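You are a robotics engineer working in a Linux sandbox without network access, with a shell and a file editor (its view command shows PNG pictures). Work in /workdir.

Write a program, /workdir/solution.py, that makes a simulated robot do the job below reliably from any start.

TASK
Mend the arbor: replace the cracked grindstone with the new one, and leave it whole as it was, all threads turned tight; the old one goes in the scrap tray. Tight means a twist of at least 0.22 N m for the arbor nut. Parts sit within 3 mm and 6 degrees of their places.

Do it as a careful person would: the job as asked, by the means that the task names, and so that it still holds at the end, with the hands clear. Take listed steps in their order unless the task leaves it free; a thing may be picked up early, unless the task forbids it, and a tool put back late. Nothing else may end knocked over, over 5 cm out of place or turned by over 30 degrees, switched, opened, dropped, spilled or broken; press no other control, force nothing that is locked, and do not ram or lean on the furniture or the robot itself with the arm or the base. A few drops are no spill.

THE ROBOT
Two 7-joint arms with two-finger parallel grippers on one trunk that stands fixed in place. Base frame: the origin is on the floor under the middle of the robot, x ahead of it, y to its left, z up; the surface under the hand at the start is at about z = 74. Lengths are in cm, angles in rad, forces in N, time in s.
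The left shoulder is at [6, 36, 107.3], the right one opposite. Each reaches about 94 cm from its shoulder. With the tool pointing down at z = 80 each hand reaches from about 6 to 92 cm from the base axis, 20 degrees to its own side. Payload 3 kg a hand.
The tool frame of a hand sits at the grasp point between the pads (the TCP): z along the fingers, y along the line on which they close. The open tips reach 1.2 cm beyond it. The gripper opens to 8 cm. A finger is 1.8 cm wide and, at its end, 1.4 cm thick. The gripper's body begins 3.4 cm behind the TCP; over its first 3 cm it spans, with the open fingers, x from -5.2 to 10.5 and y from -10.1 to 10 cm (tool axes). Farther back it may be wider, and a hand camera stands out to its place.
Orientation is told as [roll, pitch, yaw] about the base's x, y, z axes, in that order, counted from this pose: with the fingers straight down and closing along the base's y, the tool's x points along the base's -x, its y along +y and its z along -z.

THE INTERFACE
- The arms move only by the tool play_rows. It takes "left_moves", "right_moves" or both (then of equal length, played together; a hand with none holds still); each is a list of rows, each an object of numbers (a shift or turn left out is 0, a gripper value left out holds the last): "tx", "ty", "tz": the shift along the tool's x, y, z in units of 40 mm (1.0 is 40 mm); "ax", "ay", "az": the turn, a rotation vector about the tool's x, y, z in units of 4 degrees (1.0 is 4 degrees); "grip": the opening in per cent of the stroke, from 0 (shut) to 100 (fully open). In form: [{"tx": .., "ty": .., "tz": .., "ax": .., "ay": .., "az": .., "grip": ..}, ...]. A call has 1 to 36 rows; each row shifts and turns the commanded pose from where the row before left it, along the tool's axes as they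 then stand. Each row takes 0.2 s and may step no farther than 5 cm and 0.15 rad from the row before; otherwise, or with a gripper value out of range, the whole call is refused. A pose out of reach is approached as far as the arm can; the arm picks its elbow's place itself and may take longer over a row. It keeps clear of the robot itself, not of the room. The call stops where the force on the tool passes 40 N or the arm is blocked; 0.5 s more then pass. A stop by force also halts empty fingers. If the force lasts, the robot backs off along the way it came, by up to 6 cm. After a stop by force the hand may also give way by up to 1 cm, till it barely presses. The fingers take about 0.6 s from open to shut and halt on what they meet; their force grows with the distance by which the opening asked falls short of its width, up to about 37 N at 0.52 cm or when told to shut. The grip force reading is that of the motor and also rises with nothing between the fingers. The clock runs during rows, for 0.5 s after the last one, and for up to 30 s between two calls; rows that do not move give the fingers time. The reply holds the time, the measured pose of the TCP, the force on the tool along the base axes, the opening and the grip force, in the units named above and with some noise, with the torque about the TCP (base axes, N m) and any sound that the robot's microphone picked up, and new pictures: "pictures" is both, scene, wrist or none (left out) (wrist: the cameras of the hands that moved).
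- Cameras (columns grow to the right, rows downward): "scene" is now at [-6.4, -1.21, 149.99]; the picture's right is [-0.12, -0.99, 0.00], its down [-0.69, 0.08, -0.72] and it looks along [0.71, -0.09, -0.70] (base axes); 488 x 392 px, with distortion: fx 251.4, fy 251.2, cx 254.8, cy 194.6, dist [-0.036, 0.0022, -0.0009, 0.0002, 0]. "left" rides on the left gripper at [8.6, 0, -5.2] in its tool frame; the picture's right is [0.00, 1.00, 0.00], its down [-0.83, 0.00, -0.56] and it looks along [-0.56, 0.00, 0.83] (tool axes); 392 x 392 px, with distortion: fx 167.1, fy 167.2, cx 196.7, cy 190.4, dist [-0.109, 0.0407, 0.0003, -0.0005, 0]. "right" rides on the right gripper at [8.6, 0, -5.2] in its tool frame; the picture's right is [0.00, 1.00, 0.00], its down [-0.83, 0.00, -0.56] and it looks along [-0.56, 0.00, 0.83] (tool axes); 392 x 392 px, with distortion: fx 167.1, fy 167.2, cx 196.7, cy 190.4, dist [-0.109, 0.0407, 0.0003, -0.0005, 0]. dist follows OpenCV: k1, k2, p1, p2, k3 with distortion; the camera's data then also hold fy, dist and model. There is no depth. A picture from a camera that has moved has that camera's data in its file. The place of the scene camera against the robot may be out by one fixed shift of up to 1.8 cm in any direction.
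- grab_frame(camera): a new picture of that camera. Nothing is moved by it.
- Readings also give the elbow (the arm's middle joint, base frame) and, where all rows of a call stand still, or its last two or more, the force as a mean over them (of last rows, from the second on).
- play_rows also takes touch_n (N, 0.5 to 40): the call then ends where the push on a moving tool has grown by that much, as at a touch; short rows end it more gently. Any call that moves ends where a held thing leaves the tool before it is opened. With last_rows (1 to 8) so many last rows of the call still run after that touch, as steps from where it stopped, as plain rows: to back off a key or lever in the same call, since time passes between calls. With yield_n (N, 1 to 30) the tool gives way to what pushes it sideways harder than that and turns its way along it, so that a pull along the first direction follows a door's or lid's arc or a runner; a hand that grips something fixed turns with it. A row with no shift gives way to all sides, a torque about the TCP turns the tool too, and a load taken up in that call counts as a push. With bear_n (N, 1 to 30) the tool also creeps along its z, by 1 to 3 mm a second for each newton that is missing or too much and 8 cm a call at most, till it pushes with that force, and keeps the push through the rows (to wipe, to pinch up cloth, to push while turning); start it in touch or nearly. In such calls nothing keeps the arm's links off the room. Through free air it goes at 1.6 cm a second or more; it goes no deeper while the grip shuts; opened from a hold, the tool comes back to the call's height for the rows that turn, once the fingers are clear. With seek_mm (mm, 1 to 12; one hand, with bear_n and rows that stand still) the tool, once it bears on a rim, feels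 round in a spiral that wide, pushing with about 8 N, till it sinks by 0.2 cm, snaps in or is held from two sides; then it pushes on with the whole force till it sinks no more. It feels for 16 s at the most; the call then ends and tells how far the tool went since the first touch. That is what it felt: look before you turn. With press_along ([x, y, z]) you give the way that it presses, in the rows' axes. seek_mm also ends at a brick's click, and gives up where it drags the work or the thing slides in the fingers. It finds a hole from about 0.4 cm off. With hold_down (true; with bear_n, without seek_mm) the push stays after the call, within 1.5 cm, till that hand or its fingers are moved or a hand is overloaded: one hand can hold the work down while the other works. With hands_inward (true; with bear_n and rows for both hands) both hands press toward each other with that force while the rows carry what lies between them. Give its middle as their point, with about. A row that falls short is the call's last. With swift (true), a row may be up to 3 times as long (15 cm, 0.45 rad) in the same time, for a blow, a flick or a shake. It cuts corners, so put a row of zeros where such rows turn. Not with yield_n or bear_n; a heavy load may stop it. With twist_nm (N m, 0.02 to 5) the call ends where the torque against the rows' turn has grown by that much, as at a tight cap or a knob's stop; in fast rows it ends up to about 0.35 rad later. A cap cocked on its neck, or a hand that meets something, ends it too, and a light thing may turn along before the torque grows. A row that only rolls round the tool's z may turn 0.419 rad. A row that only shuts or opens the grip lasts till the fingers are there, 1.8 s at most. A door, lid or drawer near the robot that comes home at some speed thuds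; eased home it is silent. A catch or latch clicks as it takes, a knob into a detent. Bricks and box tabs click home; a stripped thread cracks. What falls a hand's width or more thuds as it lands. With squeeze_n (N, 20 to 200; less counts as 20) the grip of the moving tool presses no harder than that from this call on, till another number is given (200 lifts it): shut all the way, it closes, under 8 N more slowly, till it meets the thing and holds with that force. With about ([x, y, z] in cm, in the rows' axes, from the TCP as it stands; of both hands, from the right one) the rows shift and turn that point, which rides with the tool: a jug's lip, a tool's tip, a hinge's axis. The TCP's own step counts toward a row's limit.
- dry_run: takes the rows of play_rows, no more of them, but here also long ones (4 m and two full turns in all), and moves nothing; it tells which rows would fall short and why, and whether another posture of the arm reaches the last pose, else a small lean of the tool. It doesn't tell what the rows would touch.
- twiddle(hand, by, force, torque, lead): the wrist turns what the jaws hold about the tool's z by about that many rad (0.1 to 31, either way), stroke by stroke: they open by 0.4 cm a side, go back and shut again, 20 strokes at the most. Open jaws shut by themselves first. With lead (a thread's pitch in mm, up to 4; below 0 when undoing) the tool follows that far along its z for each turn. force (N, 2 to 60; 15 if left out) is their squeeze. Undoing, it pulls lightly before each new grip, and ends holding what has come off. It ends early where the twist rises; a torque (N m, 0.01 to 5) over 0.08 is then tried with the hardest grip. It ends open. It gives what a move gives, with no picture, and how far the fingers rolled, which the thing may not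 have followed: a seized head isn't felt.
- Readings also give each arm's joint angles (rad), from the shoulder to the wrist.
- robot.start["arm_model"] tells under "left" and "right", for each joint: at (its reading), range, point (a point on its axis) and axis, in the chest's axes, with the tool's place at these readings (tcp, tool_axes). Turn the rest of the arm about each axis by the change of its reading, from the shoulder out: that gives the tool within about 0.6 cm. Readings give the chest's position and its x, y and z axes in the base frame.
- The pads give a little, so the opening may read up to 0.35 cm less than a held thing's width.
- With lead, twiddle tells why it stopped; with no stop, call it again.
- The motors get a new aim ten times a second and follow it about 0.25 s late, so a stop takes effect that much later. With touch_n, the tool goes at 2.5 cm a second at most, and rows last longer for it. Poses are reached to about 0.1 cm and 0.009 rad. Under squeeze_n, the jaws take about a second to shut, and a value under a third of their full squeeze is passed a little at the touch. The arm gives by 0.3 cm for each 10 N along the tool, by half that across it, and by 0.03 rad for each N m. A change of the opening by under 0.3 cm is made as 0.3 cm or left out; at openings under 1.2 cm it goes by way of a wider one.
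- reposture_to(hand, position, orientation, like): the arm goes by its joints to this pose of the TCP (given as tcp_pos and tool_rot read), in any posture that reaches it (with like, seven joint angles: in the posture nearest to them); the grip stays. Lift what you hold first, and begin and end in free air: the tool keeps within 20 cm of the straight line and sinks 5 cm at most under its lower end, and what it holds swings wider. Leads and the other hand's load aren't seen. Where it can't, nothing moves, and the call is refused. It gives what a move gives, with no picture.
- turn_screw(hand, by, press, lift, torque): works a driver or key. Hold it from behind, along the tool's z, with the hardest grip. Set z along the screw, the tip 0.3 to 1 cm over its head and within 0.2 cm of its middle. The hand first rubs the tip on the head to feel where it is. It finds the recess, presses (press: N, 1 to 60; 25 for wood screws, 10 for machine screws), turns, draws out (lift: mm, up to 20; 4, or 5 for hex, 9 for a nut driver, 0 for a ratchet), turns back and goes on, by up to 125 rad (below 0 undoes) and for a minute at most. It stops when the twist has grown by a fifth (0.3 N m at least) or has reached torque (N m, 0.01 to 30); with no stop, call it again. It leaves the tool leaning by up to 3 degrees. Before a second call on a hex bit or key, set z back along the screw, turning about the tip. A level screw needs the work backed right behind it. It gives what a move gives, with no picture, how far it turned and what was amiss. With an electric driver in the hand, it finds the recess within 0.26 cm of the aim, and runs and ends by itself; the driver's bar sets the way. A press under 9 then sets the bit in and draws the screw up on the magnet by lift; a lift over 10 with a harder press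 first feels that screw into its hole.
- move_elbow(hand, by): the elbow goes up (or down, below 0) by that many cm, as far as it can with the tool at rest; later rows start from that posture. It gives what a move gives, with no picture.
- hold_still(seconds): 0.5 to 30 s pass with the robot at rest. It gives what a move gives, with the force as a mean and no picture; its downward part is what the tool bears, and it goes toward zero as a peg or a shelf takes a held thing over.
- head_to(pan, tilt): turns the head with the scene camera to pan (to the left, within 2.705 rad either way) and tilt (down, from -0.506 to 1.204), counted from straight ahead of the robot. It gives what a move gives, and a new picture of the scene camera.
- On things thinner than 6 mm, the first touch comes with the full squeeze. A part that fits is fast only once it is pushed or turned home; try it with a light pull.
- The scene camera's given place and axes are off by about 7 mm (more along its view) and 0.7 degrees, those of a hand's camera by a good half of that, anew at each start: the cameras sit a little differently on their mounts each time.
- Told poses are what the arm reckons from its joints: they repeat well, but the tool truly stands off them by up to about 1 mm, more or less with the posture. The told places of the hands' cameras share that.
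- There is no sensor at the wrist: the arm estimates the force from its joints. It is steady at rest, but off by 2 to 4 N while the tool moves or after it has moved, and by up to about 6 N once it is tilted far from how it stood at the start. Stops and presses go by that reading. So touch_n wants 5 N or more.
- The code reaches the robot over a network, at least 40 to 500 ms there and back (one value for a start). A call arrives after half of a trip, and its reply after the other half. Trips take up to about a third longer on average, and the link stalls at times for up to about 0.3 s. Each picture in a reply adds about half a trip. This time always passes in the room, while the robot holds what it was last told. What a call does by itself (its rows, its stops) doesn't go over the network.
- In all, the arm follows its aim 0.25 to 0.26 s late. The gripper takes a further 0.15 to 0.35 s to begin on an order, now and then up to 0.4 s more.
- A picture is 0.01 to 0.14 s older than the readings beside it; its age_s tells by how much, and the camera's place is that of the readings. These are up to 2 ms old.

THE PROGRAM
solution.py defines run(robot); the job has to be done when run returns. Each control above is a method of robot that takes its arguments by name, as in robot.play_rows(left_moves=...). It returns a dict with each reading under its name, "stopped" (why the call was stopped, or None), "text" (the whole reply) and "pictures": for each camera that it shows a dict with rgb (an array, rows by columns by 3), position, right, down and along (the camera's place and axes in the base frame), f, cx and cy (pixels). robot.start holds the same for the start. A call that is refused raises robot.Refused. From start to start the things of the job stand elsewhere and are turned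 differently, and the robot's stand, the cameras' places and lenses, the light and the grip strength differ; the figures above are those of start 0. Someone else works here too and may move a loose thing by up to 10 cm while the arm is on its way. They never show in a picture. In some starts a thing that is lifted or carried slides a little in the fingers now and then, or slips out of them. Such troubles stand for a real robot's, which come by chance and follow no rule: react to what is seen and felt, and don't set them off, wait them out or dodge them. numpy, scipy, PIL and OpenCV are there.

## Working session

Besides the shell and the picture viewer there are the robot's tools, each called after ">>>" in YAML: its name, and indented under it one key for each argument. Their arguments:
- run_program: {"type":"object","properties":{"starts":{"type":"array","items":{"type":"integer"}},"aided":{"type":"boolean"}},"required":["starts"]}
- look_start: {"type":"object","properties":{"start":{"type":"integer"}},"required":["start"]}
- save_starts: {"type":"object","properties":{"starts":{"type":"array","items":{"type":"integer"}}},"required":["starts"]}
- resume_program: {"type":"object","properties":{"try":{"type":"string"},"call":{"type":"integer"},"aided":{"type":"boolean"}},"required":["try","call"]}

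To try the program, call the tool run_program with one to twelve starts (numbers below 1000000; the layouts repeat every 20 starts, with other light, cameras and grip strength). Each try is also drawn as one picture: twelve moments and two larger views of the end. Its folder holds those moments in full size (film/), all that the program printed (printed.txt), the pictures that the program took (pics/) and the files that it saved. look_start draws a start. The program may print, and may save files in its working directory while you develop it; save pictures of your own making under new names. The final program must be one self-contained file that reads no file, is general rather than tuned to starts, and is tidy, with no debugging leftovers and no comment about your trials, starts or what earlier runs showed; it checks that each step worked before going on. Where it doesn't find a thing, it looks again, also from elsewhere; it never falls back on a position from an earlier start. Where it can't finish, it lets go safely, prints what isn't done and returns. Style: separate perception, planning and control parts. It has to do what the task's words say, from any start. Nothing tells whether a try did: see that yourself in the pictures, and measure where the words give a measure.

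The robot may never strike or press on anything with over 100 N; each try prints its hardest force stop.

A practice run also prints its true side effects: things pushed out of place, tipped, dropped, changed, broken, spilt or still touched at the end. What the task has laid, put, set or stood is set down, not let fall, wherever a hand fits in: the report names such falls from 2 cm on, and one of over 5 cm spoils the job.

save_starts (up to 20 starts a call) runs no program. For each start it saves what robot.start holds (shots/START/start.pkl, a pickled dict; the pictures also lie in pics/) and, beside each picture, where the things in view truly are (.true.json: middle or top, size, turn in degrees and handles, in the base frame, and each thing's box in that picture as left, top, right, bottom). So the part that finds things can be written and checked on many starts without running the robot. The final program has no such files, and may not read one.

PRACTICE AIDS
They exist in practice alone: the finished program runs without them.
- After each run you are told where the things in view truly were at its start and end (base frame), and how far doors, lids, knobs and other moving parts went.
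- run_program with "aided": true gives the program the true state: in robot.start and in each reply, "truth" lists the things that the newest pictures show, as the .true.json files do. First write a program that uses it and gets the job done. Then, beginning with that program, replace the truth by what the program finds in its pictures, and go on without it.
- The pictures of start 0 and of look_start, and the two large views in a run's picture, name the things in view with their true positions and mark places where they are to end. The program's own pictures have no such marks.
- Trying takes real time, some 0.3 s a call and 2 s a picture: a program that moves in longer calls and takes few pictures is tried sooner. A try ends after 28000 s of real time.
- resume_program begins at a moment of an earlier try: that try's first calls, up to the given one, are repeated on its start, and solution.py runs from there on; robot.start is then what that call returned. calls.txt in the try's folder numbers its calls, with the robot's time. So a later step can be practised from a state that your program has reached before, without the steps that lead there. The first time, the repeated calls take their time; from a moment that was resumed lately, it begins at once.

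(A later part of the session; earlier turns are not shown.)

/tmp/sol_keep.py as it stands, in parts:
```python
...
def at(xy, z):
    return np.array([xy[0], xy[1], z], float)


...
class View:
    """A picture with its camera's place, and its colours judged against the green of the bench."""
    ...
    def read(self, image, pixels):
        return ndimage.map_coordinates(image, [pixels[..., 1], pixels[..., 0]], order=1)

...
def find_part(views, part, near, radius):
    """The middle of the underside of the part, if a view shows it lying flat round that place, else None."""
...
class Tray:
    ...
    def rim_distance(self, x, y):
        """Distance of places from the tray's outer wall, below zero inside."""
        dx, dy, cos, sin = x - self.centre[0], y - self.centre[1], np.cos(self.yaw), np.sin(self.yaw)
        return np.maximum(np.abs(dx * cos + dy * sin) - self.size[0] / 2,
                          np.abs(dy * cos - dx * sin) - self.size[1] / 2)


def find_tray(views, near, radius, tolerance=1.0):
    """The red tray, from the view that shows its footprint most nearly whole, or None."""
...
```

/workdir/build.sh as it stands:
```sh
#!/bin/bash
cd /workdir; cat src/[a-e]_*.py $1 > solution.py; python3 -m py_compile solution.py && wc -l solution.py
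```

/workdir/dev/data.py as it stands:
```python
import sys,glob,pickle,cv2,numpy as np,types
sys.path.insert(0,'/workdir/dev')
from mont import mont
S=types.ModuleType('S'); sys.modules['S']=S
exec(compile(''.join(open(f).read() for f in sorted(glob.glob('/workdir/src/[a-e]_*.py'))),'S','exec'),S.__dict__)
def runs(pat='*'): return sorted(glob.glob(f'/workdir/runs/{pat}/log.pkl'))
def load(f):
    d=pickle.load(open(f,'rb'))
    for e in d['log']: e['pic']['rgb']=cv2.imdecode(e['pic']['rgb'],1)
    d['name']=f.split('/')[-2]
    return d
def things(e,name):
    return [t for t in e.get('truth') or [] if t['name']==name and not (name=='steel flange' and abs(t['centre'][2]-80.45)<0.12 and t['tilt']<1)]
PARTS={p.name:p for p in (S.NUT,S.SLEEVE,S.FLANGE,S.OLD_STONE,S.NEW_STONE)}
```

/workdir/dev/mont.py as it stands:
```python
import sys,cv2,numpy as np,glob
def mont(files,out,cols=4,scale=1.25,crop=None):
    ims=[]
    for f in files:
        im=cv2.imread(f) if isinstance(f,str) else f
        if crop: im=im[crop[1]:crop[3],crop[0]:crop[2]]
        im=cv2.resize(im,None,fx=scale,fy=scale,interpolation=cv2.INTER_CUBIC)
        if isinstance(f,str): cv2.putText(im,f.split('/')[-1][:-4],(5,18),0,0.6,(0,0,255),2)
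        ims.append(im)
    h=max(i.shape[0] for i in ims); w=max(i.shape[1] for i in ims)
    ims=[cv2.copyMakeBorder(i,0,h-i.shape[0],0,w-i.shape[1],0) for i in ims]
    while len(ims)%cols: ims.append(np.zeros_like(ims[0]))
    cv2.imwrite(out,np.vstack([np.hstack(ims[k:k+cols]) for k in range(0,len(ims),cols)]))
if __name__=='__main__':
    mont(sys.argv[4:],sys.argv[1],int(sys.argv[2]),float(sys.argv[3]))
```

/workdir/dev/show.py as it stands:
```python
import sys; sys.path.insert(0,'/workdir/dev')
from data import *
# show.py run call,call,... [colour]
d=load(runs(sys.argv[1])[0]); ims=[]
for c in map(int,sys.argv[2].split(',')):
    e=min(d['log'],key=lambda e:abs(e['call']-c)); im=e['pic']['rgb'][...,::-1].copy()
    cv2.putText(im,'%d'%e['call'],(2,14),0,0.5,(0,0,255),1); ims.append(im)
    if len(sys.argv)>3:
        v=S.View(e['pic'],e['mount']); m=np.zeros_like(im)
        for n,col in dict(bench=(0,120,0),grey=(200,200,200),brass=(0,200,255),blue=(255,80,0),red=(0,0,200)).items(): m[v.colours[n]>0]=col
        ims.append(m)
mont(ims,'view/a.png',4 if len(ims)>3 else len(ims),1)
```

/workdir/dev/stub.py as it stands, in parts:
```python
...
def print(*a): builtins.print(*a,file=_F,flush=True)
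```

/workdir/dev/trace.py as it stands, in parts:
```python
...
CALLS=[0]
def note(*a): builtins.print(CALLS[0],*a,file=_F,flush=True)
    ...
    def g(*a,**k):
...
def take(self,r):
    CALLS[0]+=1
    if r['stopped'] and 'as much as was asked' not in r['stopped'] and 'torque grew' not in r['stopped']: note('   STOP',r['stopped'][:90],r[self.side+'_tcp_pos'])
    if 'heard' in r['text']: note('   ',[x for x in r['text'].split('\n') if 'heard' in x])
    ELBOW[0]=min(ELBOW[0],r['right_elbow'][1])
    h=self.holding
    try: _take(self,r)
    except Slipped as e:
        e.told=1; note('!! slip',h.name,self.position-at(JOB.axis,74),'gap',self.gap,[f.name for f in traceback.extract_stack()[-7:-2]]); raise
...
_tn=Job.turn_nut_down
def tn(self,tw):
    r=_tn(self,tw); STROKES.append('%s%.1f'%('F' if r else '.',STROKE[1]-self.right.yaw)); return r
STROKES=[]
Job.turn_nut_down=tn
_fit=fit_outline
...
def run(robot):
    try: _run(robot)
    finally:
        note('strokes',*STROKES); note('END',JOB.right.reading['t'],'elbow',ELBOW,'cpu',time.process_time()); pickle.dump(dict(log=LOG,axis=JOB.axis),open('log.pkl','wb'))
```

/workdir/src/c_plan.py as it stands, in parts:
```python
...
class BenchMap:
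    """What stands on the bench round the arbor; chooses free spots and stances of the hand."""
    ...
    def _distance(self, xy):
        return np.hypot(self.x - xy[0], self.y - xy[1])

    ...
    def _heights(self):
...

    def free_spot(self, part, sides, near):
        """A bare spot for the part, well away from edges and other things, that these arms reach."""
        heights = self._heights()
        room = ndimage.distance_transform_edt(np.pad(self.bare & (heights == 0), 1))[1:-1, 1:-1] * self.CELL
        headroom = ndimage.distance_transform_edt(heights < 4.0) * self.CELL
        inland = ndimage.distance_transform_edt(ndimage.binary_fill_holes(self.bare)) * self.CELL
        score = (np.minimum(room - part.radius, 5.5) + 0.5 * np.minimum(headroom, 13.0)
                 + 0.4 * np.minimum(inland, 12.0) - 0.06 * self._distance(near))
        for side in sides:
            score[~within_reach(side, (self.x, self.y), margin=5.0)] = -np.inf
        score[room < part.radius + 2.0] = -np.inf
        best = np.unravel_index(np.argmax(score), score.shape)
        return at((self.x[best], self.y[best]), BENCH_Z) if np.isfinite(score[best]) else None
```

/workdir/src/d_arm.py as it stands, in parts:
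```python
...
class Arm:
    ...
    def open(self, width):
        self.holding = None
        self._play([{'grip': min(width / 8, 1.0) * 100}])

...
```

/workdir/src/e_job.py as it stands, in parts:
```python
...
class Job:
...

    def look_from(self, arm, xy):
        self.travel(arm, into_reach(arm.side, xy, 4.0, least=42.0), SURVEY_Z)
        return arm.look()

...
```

>>> run_program:
  starts: [21,22,28,31,36,59]
  aided: true

```text
start 21: the program ran to its end; ended at 1624 s after 760 calls; force stops 0; side effects: arbor nut was dropped, not set down; arbor flange1 was dropped, not set down; picture: runs/036_start21/film.png
truly, at the start (base frame, cm): new grindstone middle [52.0, -25.6, 75.2], turned -51.0 degrees; steel flange middle [66.5, -11.0, 83.8], turned -90.0 degrees; arbor nut middle [66.5, -11.0, 86.4], turned -90.0 degrees; cracked grindstone middle [66.5, -11.0, 82.1], turned -90.0 degrees; arbor tray top [62.3, 5.1, 74.4], turned -86.0 degrees; polish bar middle [59.0, 28.5, 74.8], turned 3.0 degrees; scrap tray middle [62.3, 5.1, 75.5], turned -86.0 degrees; dressing stick middle [74.5, 28.5, 74.8], turned -4.0 degrees
truly, at the end (base frame, cm): new grindstone middle [66.5, -11.1, 82.1], turned 40.0 degrees; steel flange middle [66.5, -11.1, 83.8], turned -69.0 degrees; arbor nut middle [66.5, -11.0, 86.4], turned -72.0 degrees; cracked grindstone middle [62.2, 5.9, 75.6], turned -63.0 degrees; arbor tray top [62.2, 5.8, 74.4], turned -85.0 degrees; brown mailer right front ear middle [50.3, 49.9, 74.1], turned to -0.0 degrees (shut 90.0, open 0.0); brown mailer right inner wall middle [59.8, 40.6, 74.1], turned to 0.0 degrees (shut 90.0, open 0.0); polish bar middle [59.0, 28.5, 74.8], turned 3.0 degrees;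 brown mailer right wall top middle [59.8, 44.5, 74.1], turned to 0.0 degrees (shut 90.0, open 0.0); brown mailer right outer wall middle [59.8, 48.5, 74.1], turned to -0.0 degrees (shut 90.0, open 0.0); brown mailer front wall middle [50.2, 62.0, 74.1], turned to -0.0 degrees (shut 90.0, open 0.0)
truly, parts that move: brown mailer right inner wall turns from 90 (shut) to 0 (open) degrees: 0 at the start, 0 to 0 on the way, 0 at the end; brown mailer right wall top turns from 90 (shut) to 0 (open) degrees: 0 at the start, 0 to 0 on the way, 0 at the end; brown mailer right front ear turns from 90 (shut) to 0 (open) degrees: -0 at the start, -0 to -0 on the way, -0 at the end; brown mailer right outer wall turns from 90 (shut) to 0 (open) degrees: -0 at the start, -0 to -0 on the way, -0 at the end; brown mailer front wall turns from 90 (shut) to 0 (open) degrees: -0 at the start, -0 to -0 on the way, -0 at the end
The arbor is mended.

start 22: the program ran to its end; ended at 1039 s after 592 calls; force stops 0; side effects: arbor nut was dropped, not set down; arbor flange1 was dropped, not set down; picture: runs/036_start22/film.png
truly, at the start (base frame, cm): new grindstone middle [60.7, -36.8, 75.2], turned -76.0 degrees; steel flange middle [71.5, -16.0, 83.8], turned -90.0 degrees; spacer sleeve middle [71.5, -16.0, 85.0], turned -90.0 degrees; arbor nut middle [71.5, -16.0, 86.4], turned -90.0 degrees; cracked grindstone middle [71.5, -16.0, 82.1], turned -90.0 degrees; arbor tray top [60.0, -3.7, 74.4], turned -68.0 degrees
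truly, at the end (base frame, cm): new grindstone middle [71.5, -16.0, 82.2], turned -83.0 degrees; steel flange middle [64.8, -5.4, 74.8], turned -61.0 degrees; spacer sleeve middle [60.4, -27.0, 74.7], turned 62.0 degrees; arbor nut middle [70.1, -31.5, 74.7], turned 106.0 degrees; cracked grindstone middle [60.3, -3.2, 75.6], turned 149.0 degrees; arbor tray top [60.1, -3.2, 74.4], turned -67.0 degrees; scrap tray middle [60.1, -3.2, 75.5], turned -67.0 degrees; polish bar middle [64.0, 23.5, 74.8], turned 3.0 degrees; leaflet middle [92.3, -26.2, 87.3], turned -88.0 degrees; dressing stick middle [79.5, 23.5, 74.8], turned -4.0 degrees; brown mailer right front ear middle [55.3, 44.9, 74.1], turned to -0.0 degrees (shut 90.0, open 0.0); brown mailer right wall top middle [64.7, 39.5, 74.1], turned to 0.0 degrees (shut 90.0, open 0.0); brown mailer right inner wall middle [64.7, 35.6, 74.1], turned to 0.0 degrees (shut 90.0, open 0.0); brown mailer front wall middle [55.2, 57.0, 74.1], turned to -0.0 degrees (shut 90.0, open 0.0); brown mailer right outer wall middle [64.7, 43.5, 74.1], turned to -0.0 degrees (shut 90.0, open 0.0)
truly, parts that move: brown mailer right front ear turns from 90 (shut) to 0 (open) degrees: -0 at the start, -0 to -0 on the way, -0 at the end; brown mailer right wall top turns from 90 (shut) to 0 (open) degrees: 0 at the start, 0 to 0 on the way, 0 at the end; brown mailer right inner wall turns from 90 (shut) to 0 (open) degrees: 0 at the start, 0 to 0 on the way, 0 at the end; brown mailer front wall turns from 90 (shut) to 0 (open) degrees: -0 at the start, -0 to -0 on the way, -0 at the end; brown mailer right outer wall turns from 90 (shut) to 0 (open) degrees: -0 at the start, -0 to -0 on the way, -0 at the end
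Stopped: the fingers get no hold of the steel flange. Not done: put on the steel flange; put on the spacer sleeve; put on the arbor nut and turn it tight; see that the cracked grindstone is still in the scrap tray; take the hands away.

start 28: the program ran to its end; ended at 2558 s after 1207 calls; force stops 0; side effects: arbor spacer on the floor; arbor flange1 was dropped, not set down; arbor nut was dropped, not set down; picture: runs/036_start28/film.png
truly, at the start (base frame, cm): new grindstone middle [60.2, -17.8, 75.2], turned -120.0 degrees; steel flange middle [76.5, -11.0, 83.8], turned -90.0 degrees; arbor nut middle [76.5, -11.0, 86.4], turned -90.0 degrees; cracked grindstone middle [76.5, -11.0, 82.1], turned -90.0 degrees; arbor tray top [61.6, -4.3, 74.4], turned -98.0 degrees; scrap tray middle [61.6, -4.3, 75.5], turned -98.0 degrees; polish bar middle [69.0, 28.5, 74.8], turned 3.0 degrees
truly, at the end (base frame, cm): 
truly, parts that move: brown mailer right front ear turns from 90 (shut) to 0 (open) degrees: -0 at the start, -0 to -0 on the way, -0 at the end
Stopped: a part or its place is out of the left arm's reach. Not done: put on the spacer sleeve; put on the arbor nut and turn it tight; see that the cracked grindstone is still in the scrap tray; take the hands away.

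start 31: the program ran to its end; ended at 1431 s after 749 calls; force stops 0; side effects: arbor nut was dropped, not set down; arbor flange1 was dropped, not set down; picture: runs/036_start31/film.png
truly, at the start (base frame, cm): new grindstone middle [44.1, -32.2, 75.2], turned 71.0 degrees; steel flange middle [46.5, -11.0, 83.8], turned -90.0 degrees; spacer sleeve middle [46.5, -11.0, 85.0], turned -90.0 degrees; arbor nut middle [46.5, -11.0, 86.4], turned -90.0 degrees; cracked grindstone middle [46.5, -11.0, 82.1], turned -90.0 degrees; arbor tray top [41.7, 10.4, 74.4], turned -60.0 degrees; leaflet middle [64.5, -8.2, 87.3], turned -93.0 degrees; scrap tray middle [41.7, 10.4, 75.5], turned -60.0 degrees; dressing stick middle [54.5, 28.5, 74.8], turned -4.0 degrees; polish bar middle [39.0, 28.5, 74.8], turned 3.0 degrees
truly, at the end (base frame, cm): 
truly, parts that move: brown mailer right inner wall turns from 90 (shut) to 0 (open) degrees: 0 at the start, 0 to 0 on the way, 0 at the end; brown mailer right wall top turns from 90 (shut) to 0 (open) degrees: 0 at the start, 0 to 0 on the way, 0 at the end; brown mailer right outer wall turns from 90 (shut) to 0 (open) degrees: -0 at the start, -0 to -0 on the way, -0 at the end; brown mailer right back ear turns from 90 (shut) to 0 (open) degrees: 0 at the start, 0 to 0 on the way, 0 at the end; brown mailer right front ear turns from 90 (shut) to 0 (open) degrees: -0 at the start, -0 to -0 on the way, -0 at the end; brown mailer right lid wing turns from 90 (shut) to 0 (open) degrees: 0 at the start, 0 to 0 on the way, 0 at the end
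The arbor is mended.

start 36: the program ran to its end; ended at 1277 s after 721 calls; force stops 0; side effects: none; picture: runs/036_start36/film.png
truly, at the start (base frame, cm): new grindstone middle [60.2, -22.6, 75.2], turned -78.0 degrees; steel flange middle [66.5, -11.0, 83.8], turned -90.0 degrees; spacer sleeve middle [66.5, -11.0, 85.0], turned -90.0 degrees; arbor nut middle [66.5, -11.0, 86.4], turned -90.0 degrees; cracked grindstone middle [66.5, -11.0, 82.1], turned -90.0 degrees; arbor tray top [67.2, 7.0, 74.4], turned -98.0 degrees; polish bar middle [59.0, 28.5, 74.8], turned 3.0 degrees; scrap tray middle [67.2, 7.0, 75.5], turned -98.0 degrees; dressing stick middle [74.5, 28.5, 74.8], turned -4.0 degrees
truly, at the end (base frame, cm): new grindstone middle [66.5, -11.0, 82.2], turned -98.0 degrees; steel flange middle [66.6, -11.1, 83.9], turned 65.0 degrees; spacer sleeve middle [61.4, -53.2, 75.1], turned 11.0 degrees; arbor nut middle [72.4, -25.5, 74.7], turned -68.0 degrees; cracked grindstone middle [67.7, 7.3, 75.6], turned 45.0 degrees; arbor tray top [67.2, 7.0, 74.4], turned -98.0 degrees; scrap tray middle [67.2, 7.0, 75.5], turned -98.0 degrees; leaflet middle [93.0, -11.7, 87.3], turned -74.0 degrees; brown mailer right front ear middle [50.3, 49.9, 74.1], turned to -0.0 degrees (shut 90.0, open 0.0); brown mailer right inner wall middle [59.8, 40.6, 74.1], turned to 0.0 degrees (shut 90.0, open 0.0); polish bar middle [59.0, 28.5, 74.8], turned 3.0 degrees; brown mailer right wall top middle [59.8, 44.5, 74.1], turned to 0.0 degrees (shut 90.0, open 0.0); brown mailer right outer wall middle [59.8, 48.5, 74.1], turned to -0.0 degrees (shut 90.0, open 0.0); brown mailer front wall middle [50.2, 62.0, 74.1], turned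 to -0.0 degrees (shut 90.0, open 0.0); dressing stick middle [74.5, 28.5, 74.8], turned -4.0 degrees
truly, parts that move: brown mailer right inner wall turns from 90 (shut) to 0 (open) degrees: 0 at the start, 0 to 0 on the way, 0 at the end; brown mailer right wall top turns from 90 (shut) to 0 (open) degrees: 0 at the start, 0 to 0 on the way, 0 at the end; brown mailer right front ear turns from 90 (shut) to 0 (open) degrees: -0 at the start, -0 to -0 on the way, -0 at the end; brown mailer right outer wall turns from 90 (shut) to 0 (open) degrees: -0 at the start, -0 to -0 on the way, -0 at the end; brown mailer front wall turns from 90 (shut) to 0 (open) degrees: -0 at the start, -0 to -0 on the way, -0 at the end; brown mailer right back ear turns from 90 (shut) to 0 (open) degrees: 0 at the start, 0 to 0 on the way, 0 at the end; brown mailer right lid wing turns from 90 (shut) to 0 (open) degrees: 0 at the start, 0 to 0 on the way, 0 at the end
Stopped: the spacer sleeve is not to be seen. Not done: put on the spacer sleeve; put on the arbor nut and turn it tight; see that the cracked grindstone is still in the scrap tray; take the hands away.

start 59: the program ran to its end; ended at 974 s after 496 calls; force stops 0; side effects: arbor stone on the floor; picture: runs/036_start59/film.png
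truly, at the start (base frame, cm): new grindstone middle [62.5, -23.4, 75.2], turned -42.0 degrees; steel flange middle [66.5, -11.0, 83.8], turned -90.0 degrees; arbor nut middle [66.5, -11.0, 86.4], turned -90.0 degrees; cracked grindstone middle [66.5, -11.0, 82.1], turned -90.0 degrees; arbor tray top [60.8, 3.8, 74.4], turned -58.0 degrees; scrap tray middle [60.8, 3.8, 75.5], turned -58.0 degrees; polish bar middle [59.0, 28.5, 74.8], turned 3.0 degrees
truly, at the end (base frame, cm): steel flange middle [66.6, -11.0, 80.5], turned -91.0 degrees; new grindstone middle [39.5, -9.9, 1.2], turned -76.0 degrees; steel flange middle [54.5, -29.5, 74.4], turned 12.0 degrees; spacer sleeve middle [54.0, -20.0, 74.7], turned -99.0 degrees; arbor nut middle [70.2, -30.6, 74.7], turned 4.0 degrees; cracked grindstone middle [60.4, 5.1, 75.6], turned -117.0 degrees; arbor tray top [60.4, 5.0, 74.4], turned -56.0 degrees; leaflet middle [90.4, -3.6, 87.3], turned -92.0 degrees; scrap tray middle [60.4, 5.0, 75.5], turned -56.0 degrees; brown mailer right front ear middle [50.3, 49.9, 74.1], turned to -0.0 degrees (shut 90.0, open 0.0); brown mailer right inner wall middle [59.7, 40.6, 74.1], turned to 0.0 degrees (shut 90.0, open 0.0); polish bar middle [59.0, 28.5, 74.8], turned 3.0 degrees; brown mailer right wall top middle [59.7, 44.5, 74.1], turned to 0.0 degrees (shut 90.0, open 0.0); brown mailer right outer wall middle [59.7, 48.5, 74.1], turned to -0.0 degrees (shut 90.0, open 0.0); dressing stick middle [74.5, 28.5, 74.8], turned -4.0 degrees; brown mailer front wall middle [50.2, 62.0, 74.1], turned to -0.0 degrees (shut 90.0, open 0.0)
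truly, parts that move: brown mailer right inner wall turns from 90 (shut) to 0 (open) degrees: 0 at the start, 0 to 0 on the way, 0 at the end; brown mailer right front ear turns from 90 (shut) to 0 (open) degrees: -0 at the start, -0 to -0 on the way, -0 at the end; brown mailer right wall top turns from 90 (shut) to 0 (open) degrees: 0 at the start, 0 to 0 on the way, 0 at the end; brown mailer right outer wall turns from 90 (shut) to 0 (open) degrees: -0 at the start, -0 to -0 on the way, -0 at the end; brown mailer front wall turns from 90 (shut) to 0 (open) degrees: -0 at the start, -0 to -0 on the way, -0 at the end; brown mailer right back ear turns from 90 (shut) to 0 (open) degrees: 0 at the start, 0 to 0 on the way, 0 at the end
Stopped: the new grindstone is not to be seen. Not done: put on the new grindstone; put on the steel flange; put on the spacer sleeve; put on the arbor nut and turn it tight; see that the cracked grindstone is still in the scrap tray; take the hands away.
```

```bash
cd /workdir && for d in runs/036_*; do echo "== $d: $(tail -1 $d/printed.txt | cut -c1-100)"; grep -c "## DROP" $d/notes.txt; grep -E "## DROP|STOP|!! T|!! O" $d/notes.txt | grep -v "left the tool\|it sank" | tail -4 | cut -c1-170; done
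```

```text
== runs/036_start21: The arbor is mended.
8
343 ## DROP new grindstone at [-0.41 -0.71]
465 ## DROP steel flange at [-0.3  -0.92]
510 ## DROP spacer sleeve at [-3.    5.02]
625 ## DROP arbor nut at [-4.66  0.15]
== runs/036_start22: Stopped: the fingers get no hold of the steel flange. Not done: put on the steel flange; put on the 
6
297 ## DROP cracked grindstone at [-5.98  6.58]
341 ## DROP new grindstone at [-3.48  3.78]
388 ## DROP steel flange at [-7.33  8.06]
590 !! Trouble the fingers get no hold of the steel flange in carry [('right', array([64.23, -5.26, 78.61]), 5.24, None), ('left', array([ 41.94,  38.02, 110.04]), 8.0, N
== runs/036_start28: Stopped: a part or its place is out of the left arm's reach. Not done: put on the spacer sleeve; put
7
531 ## DROP steel flange at [-1.3 -1.6]
577 ## DROP spacer sleeve at [-0.19 -2.44]
894 !! OutOfReach a part or its place is out of the right arm's reach in hover [('right', array([ 80.17, -13.63,  91.  ]), 3.59, None), ('left', array([ 41.96,  37.93, 10
1205 !! OutOfReach a part or its place is out of the left arm's reach in hover [('right', array([ 50.05, -30.06, 109.86]), 3.59, None), ('left', array([69.06, -9.05, 91.1
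== runs/036_start31: The arbor is mended.
8
404 ## DROP new grindstone at [-0.88 -0.44]
453 ## DROP steel flange at [0.17 0.88]
541 ## DROP spacer sleeve at [-1.56 -1.81]
583 ## DROP arbor nut at [ 0.63 -2.24]
== runs/036_start36: Stopped: the spacer sleeve is not to be seen. Not done: put on the spacer sleeve; put on the arbor n
6
339 ## DROP cracked grindstone at [ 0.77 13.59]
383 ## DROP new grindstone at [ 0.55 11.69]
509 ## DROP spacer sleeve at [-0.64 -2.42]
719 !! Trouble the spacer sleeve is not to be seen in search_for [('right', array([ 59.96, -10.52,  91.12]), 3.6, None), ('left', array([ 41.97,  38.  , 110.07]), 8.0, No
== runs/036_start59: Stopped: the new grindstone is not to be seen. Not done: put on the new grindstone; put on the steel
5
254 ## DROP steel flange at [-2.43  6.72]
316 ## DROP cracked grindstone at [-3.    8.07]
363 ## DROP new grindstone at [-2.82  0.19]
496 !! Trouble the new grindstone is not to be seen in search_for [('right', array([ 72.44,  -3.06, 104.96]), 7.36, None), ('left', array([ 42.02,  38.05, 109.98]), 8.0, 
```

```bash
cd /workdir && awk '$1>=388 && $1<=440' runs/036_start22/notes.txt | grep -v "hover right Stance\[.*91.1" | cut -c1-200; python dev/show.py 036_start22 392,400,404
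```

```text
388 ## DROP steel flange at [-7.33  8.06]
391    find_part steel flange [64.35 -7.91 74.4 ] 14 -> [64.62 -5.59 74.4 ]
402    de 1.66 [64.57 -5.52  0.24  0.13  0.15]
402    fit_pose steel flange [64.62 -5.59 74.4 ] -> [[64.57 -5.52 74.93],[0.13 0.02 0.99]]
402 ## truth [([64.5, -5.6, 74.8], 0)] rel [-6.96 10.49] Stance[64.01 -5.28 75.64] yaw -0.4 lean 0.00 open 5.2 room -0.6
402 > retrieve right steel flange [64.57 -5.52 74.93] [0.13 0.02 0.99]
404    hover right Stance[64.01 -5.28 75.64] yaw -0.4 lean 0.00 open 5.2 room -0.6 -> None
406    lower 75.64 -> 2.60
408    close_on steel flange False gap 0.00 -> False
411    find_part steel flange [64.03 -5.34 74.4 ] 14 -> [64.65 -5.59 74.4 ]
423    de 1.66 [64.59 -5.52  0.36  0.06 -0.51]
423    fit_pose steel flange [64.65 -5.59 74.4 ] -> [[64.59 -5.52 74.93],[ 0.05 -0.03  1.  ]]
423 ## truth [([64.5, -5.6, 74.8], 0)] rel [-6.94 10.49] Stance[65.19 -5.52 76.02] yaw 0.0 lean 0.42 open 5.2 room -0.7
423 > retrieve right steel flange [64.59 -5.52 74.93] [ 0.05 -0.03  1.  ]
425    hover right Stance[65.19 -5.52 76.02] yaw 0.0 lean 0.42 open 5.2 room -0.7 -> None
427    lower 76.02 -> 2.50
429    close_on steel flange False gap 0.00 -> False
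432    find_part steel flange [65.06 -5.5  74.4 ] 14 -> [64.55 -5.55 74.4 ]
```

View /workdir/view/a.png

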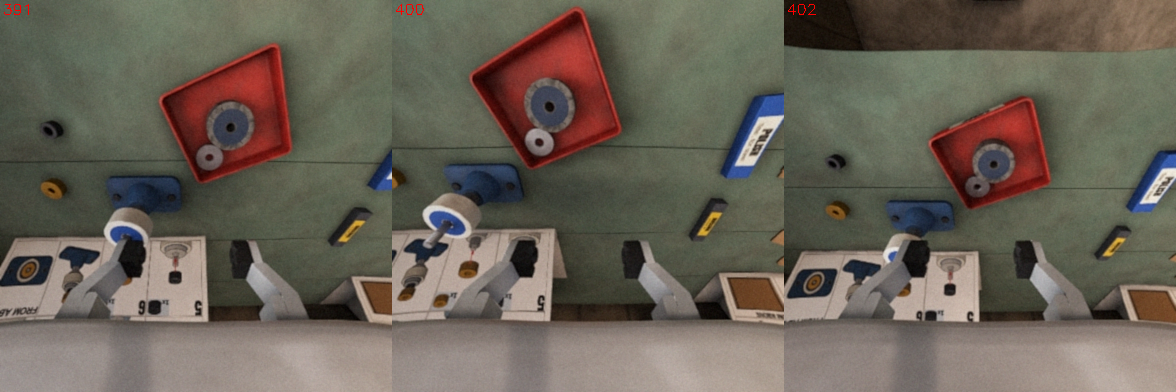

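```bash
cd /workdir && python - <<'E'
p='src/c_plan.py'; s=open(p).read()
a=s.index('    def free_spot(')
s=s[:a]+'''    def _passing_room(self):
        """How far the straight way from the arbor to each cell stays from the tray and the loose parts."""
        x, y = np.linspace(self.axis[0], self.x, 16), np.linspace(self.axis[1], self.y, 16)
        gaps = [np.hypot(x - place[0], y - place[1]) - part.radius for part, place in self.loose.items()]
        return np.min([self.tray.rim_distance(x, y), *gaps], axis=(0, 1))

'''+s[a:]
s=s.replace('''                 + 0.4 * np.minimum(inland, 12.0) - 0.06 * self._distance(near))''','''                 + 0.4 * np.minimum(inland, 12.0) + 0.4 * np.clip(self._passing_room(), 0.0, 4.0)
                 - 0.06 * self._distance(near))''')
open(p,'w').write(s)
p='dev/trace.py'; s=open(p).read()
s=s.replace("""    r=_tn(self,tw); STROKES""","""    GR.append([]); r=_tn(self,tw); STROKES""")
s=s.replace("STROKES=[]\n","STROKES=[]; GR=[]\n")
s=s.replace("    CALLS[0]+=1\n","    CALLS[0]+=1\n    if GR and sys._getframe(2).f_code.co_name=='move' and sys._getframe(3).f_code.co_name=='turn_nut_down': GR[-1]=(r['right_grasp_force'],r['right_moment'][2])\n")
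s=s.replace("note('strokes',*STROKES);","note('strokes',*STROKES); note('END twist',*[g[1] for g in GR[-7:] if g],'grasp',GR[-1:] and GR[-1][:1]);")
open(p,'w').write(s)
E
cat > dev/spots.py <<'E'
import sys; sys.path.insert(0,'/workdir/dev')
from data import *
ims=[]; seen=set()
for f in runs('03[034]*')+runs('028*'):
    lay=int(f.split('start')[1].split('/')[0])%20
    if lay in seen: continue
    seen.add(lay)
    d=load(f); L=d['log']; axis=d['axis']
    i=[k for k,e in enumerate(L) if e['tag']=='look_from' and e['mount'] is not None][:3]
    views=[S.View(L[k]['pic'],L[k]['mount']) for k in i]
    stone=S.find_part(views,S.NEW_STONE,S.at(axis,74),45); tray=S.find_tray(views,axis,55)
    if stone is None or tray is None: print(f,'none'); continue
    m=S.BenchMap(axis,views,tray,{S.NEW_STONE:stone},{S.OLD_STONE})
    out=[]
    for P in (S.NUT,S.SLEEVE,S.FLANGE):
        sp=m.free_spot(P,('right',),axis); m.loose[P]=sp; out.append((sp[:2]-axis).round(0).tolist())
    h=m._heights(); im=cv2.applyColorMap(np.uint8(np.sqrt(h/40)*255),cv2.COLORMAP_JET); im[m.bare&(h==0)]=(60,120,60)
    im=cv2.resize(im[::-1,::-1],None,fx=1.5,fy=1.5,interpolation=cv2.INTER_NEAREST); cv2.putText(im,str(lay),(2,14),0,0.45,(255,255,255),1); ims.append(im)
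    print(lay,out)
mont(ims,'view/a.png',5,1)
E
python dev/spots.py
```

```text
0 [[-11.0, 11.0], [-6.0, -15.0], [-4.0, -22.0]]
13 [[-11.0, -11.0], [-11.0, 11.0], [-12.0, -22.0]]
14 [[0.0, -16.0], [-11.0, -11.0], [6.0, 16.0]]
15 [[-1.0, -15.0], [-11.0, -11.0], [-12.0, 10.0]]
4 [[0.0, -16.0], [-11.0, -11.0], [-8.0, -19.0]]
7 [[-11.0, -11.0], [-4.0, -14.0], [-2.0, 24.0]]
5 [[-0.0, -16.0], [-11.0, -11.0], [-10.0, -20.0]]
12 [[0.0, -16.0], [-11.0, -11.0], [-8.0, -19.0]]
18 [[0.0, -16.0], [-11.0, -11.0], [-12.0, 10.0]]
1 [[-4.0, -15.0], [-15.0, 4.0], [-15.0, -4.0]]
2 [[-1.0, -16.0], [-11.0, -11.0], [-15.0, -4.0]]
3 [[0.0, -16.0], [11.0, -11.0], [8.0, -19.0]]
6 [[-6.0, -15.0], [-12.0, 10.0], [-0.0, -26.0]]
8 [[0.0, -16.0], [-8.0, -14.0], [-6.0, -22.0]]
9 [[0.0, -16.0], [6.0, 14.0], [-9.0, -13.0]]
10 [[-11.0, -11.0], [-4.0, -16.0], [-12.0, 9.0]]
11 [[-11.0, -11.0], [-12.0, 9.0], [-16.0, 0.0]]
16 [[6.0, -14.0], [-12.0, 10.0], [0.0, -22.0]]
17 [[0.0, -15.0], [-11.0, -11.0], [9.0, -13.0]]
```

View /workdir/view/a.png

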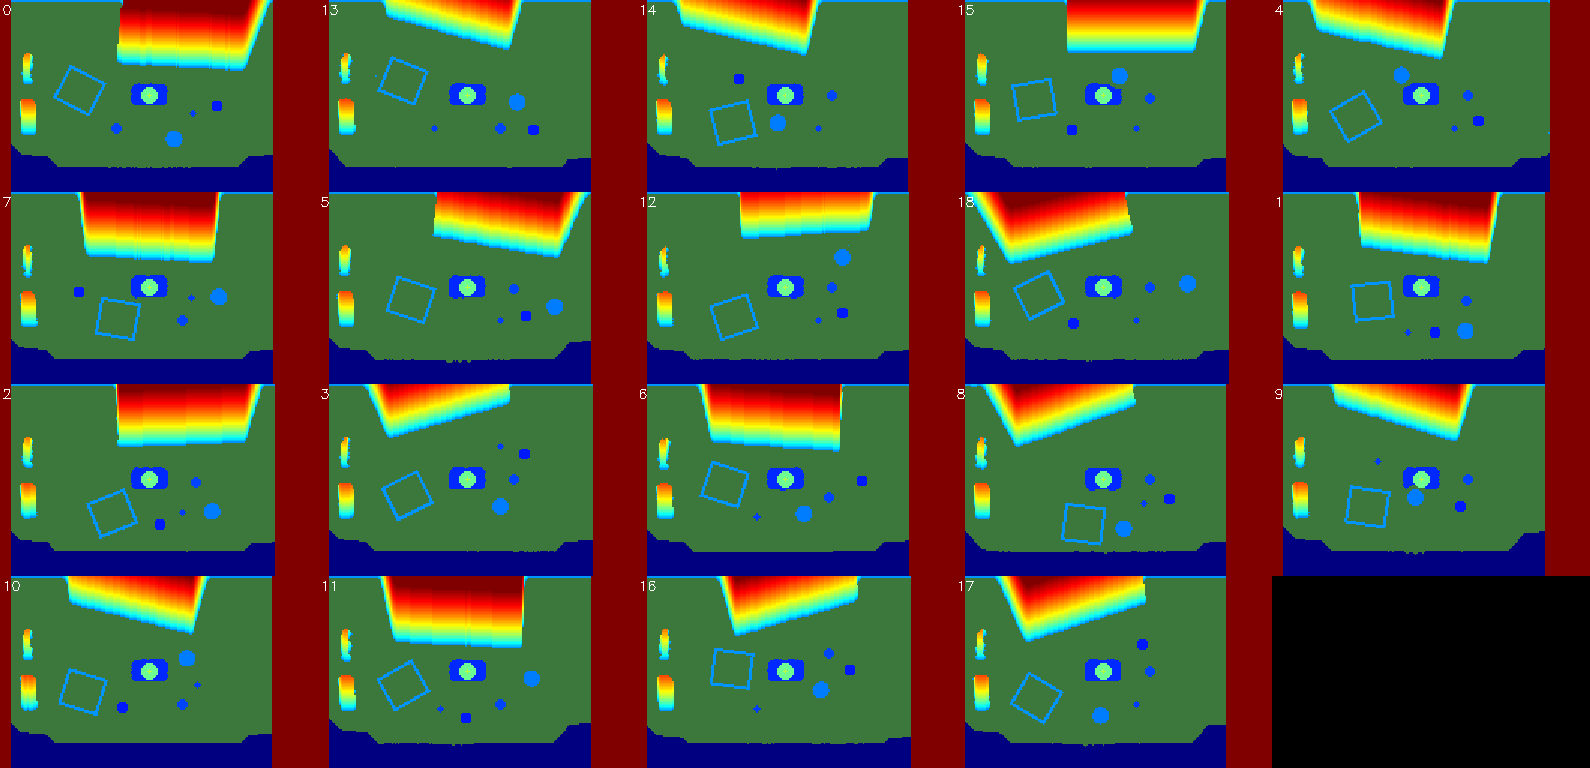

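```bash
cd /workdir && python - <<'E'
p='src/c_plan.py'; s=open(p).read()
a=s.index('    def _passing_room('); b=s.index('    def free_spot(')
s=s[:a]+'''    def _passing_room(self):
        """For a part laid on each cell, how clear the ways between the arbor and the things stay of the others."""
        x, y = np.linspace(self.axis[0], self.x, 16), np.linspace(self.axis[1], self.y, 16)
        gaps = [self.tray.rim_distance(x, y)]
        for part, place in self.loose.items():
            gaps.append(np.hypot(x - place[0], y - place[1]) - part.radius)
            gaps.append([self._distance(point) - part.radius for point in np.linspace(self.axis, place[:2], 16)])
        return np.min(gaps, axis=(0, 1))

'''+s[b:]
open(p,'w').write(s)
E
python dev/spots.py | tr '\n' ' '; ./build.sh dev/trace.py
```

```text
0 [[-11.0, 11.0], [-6.0, -15.0], [-4.0, -22.0]] 13 [[-11.0, -11.0], [-11.0, 11.0], [-12.0, -22.0]] 14 [[0.0, -16.0], [-11.0, -11.0], [6.0, 16.0]] 15 [[-1.0, -15.0], [-11.0, -11.0], [-12.0, 10.0]] 4 [[0.0, -16.0], [-11.0, -11.0], [-8.0, -19.0]] 7 [[-11.0, -11.0], [-12.0, -26.0], [-2.0, 24.0]] 5 [[-11.0, -11.0], [-12.0, 8.0], [11.0, 22.0]] 12 [[0.0, -16.0], [-11.0, -11.0], [-8.0, -19.0]] 18 [[-11.0, -11.0], [-12.0, 10.0], [8.0, -16.0]] 1 [[-4.0, -15.0], [-15.0, 4.0], [-15.0, -4.0]] 2 [[-0.0, -16.0], [-12.0, -10.0], [-0.0, -25.0]] 3 [[0.0, -16.0], [11.0, -11.0], [8.0, -19.0]] 6 [[-6.0, -15.0], [-12.0, 10.0], [-0.0, -26.0]] 8 [[0.0, -16.0], [-8.0, -14.0], [-6.0, -22.0]] 9 [[0.0, -16.0], [6.0, 14.0], [-9.0, -13.0]] 10 [[-11.0, -11.0], [-4.0, -16.0], [-12.0, 9.0]] 11 [[-11.0, -11.0], [-12.0, 9.0], [-16.0, 0.0]] 16 [[6.0, -14.0], [-12.0, 10.0], [0.0, -22.0]] 17 [[0.0, -15.0], [-11.0, -11.0], [9.0, -13.0]] 1219 solution.py
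```

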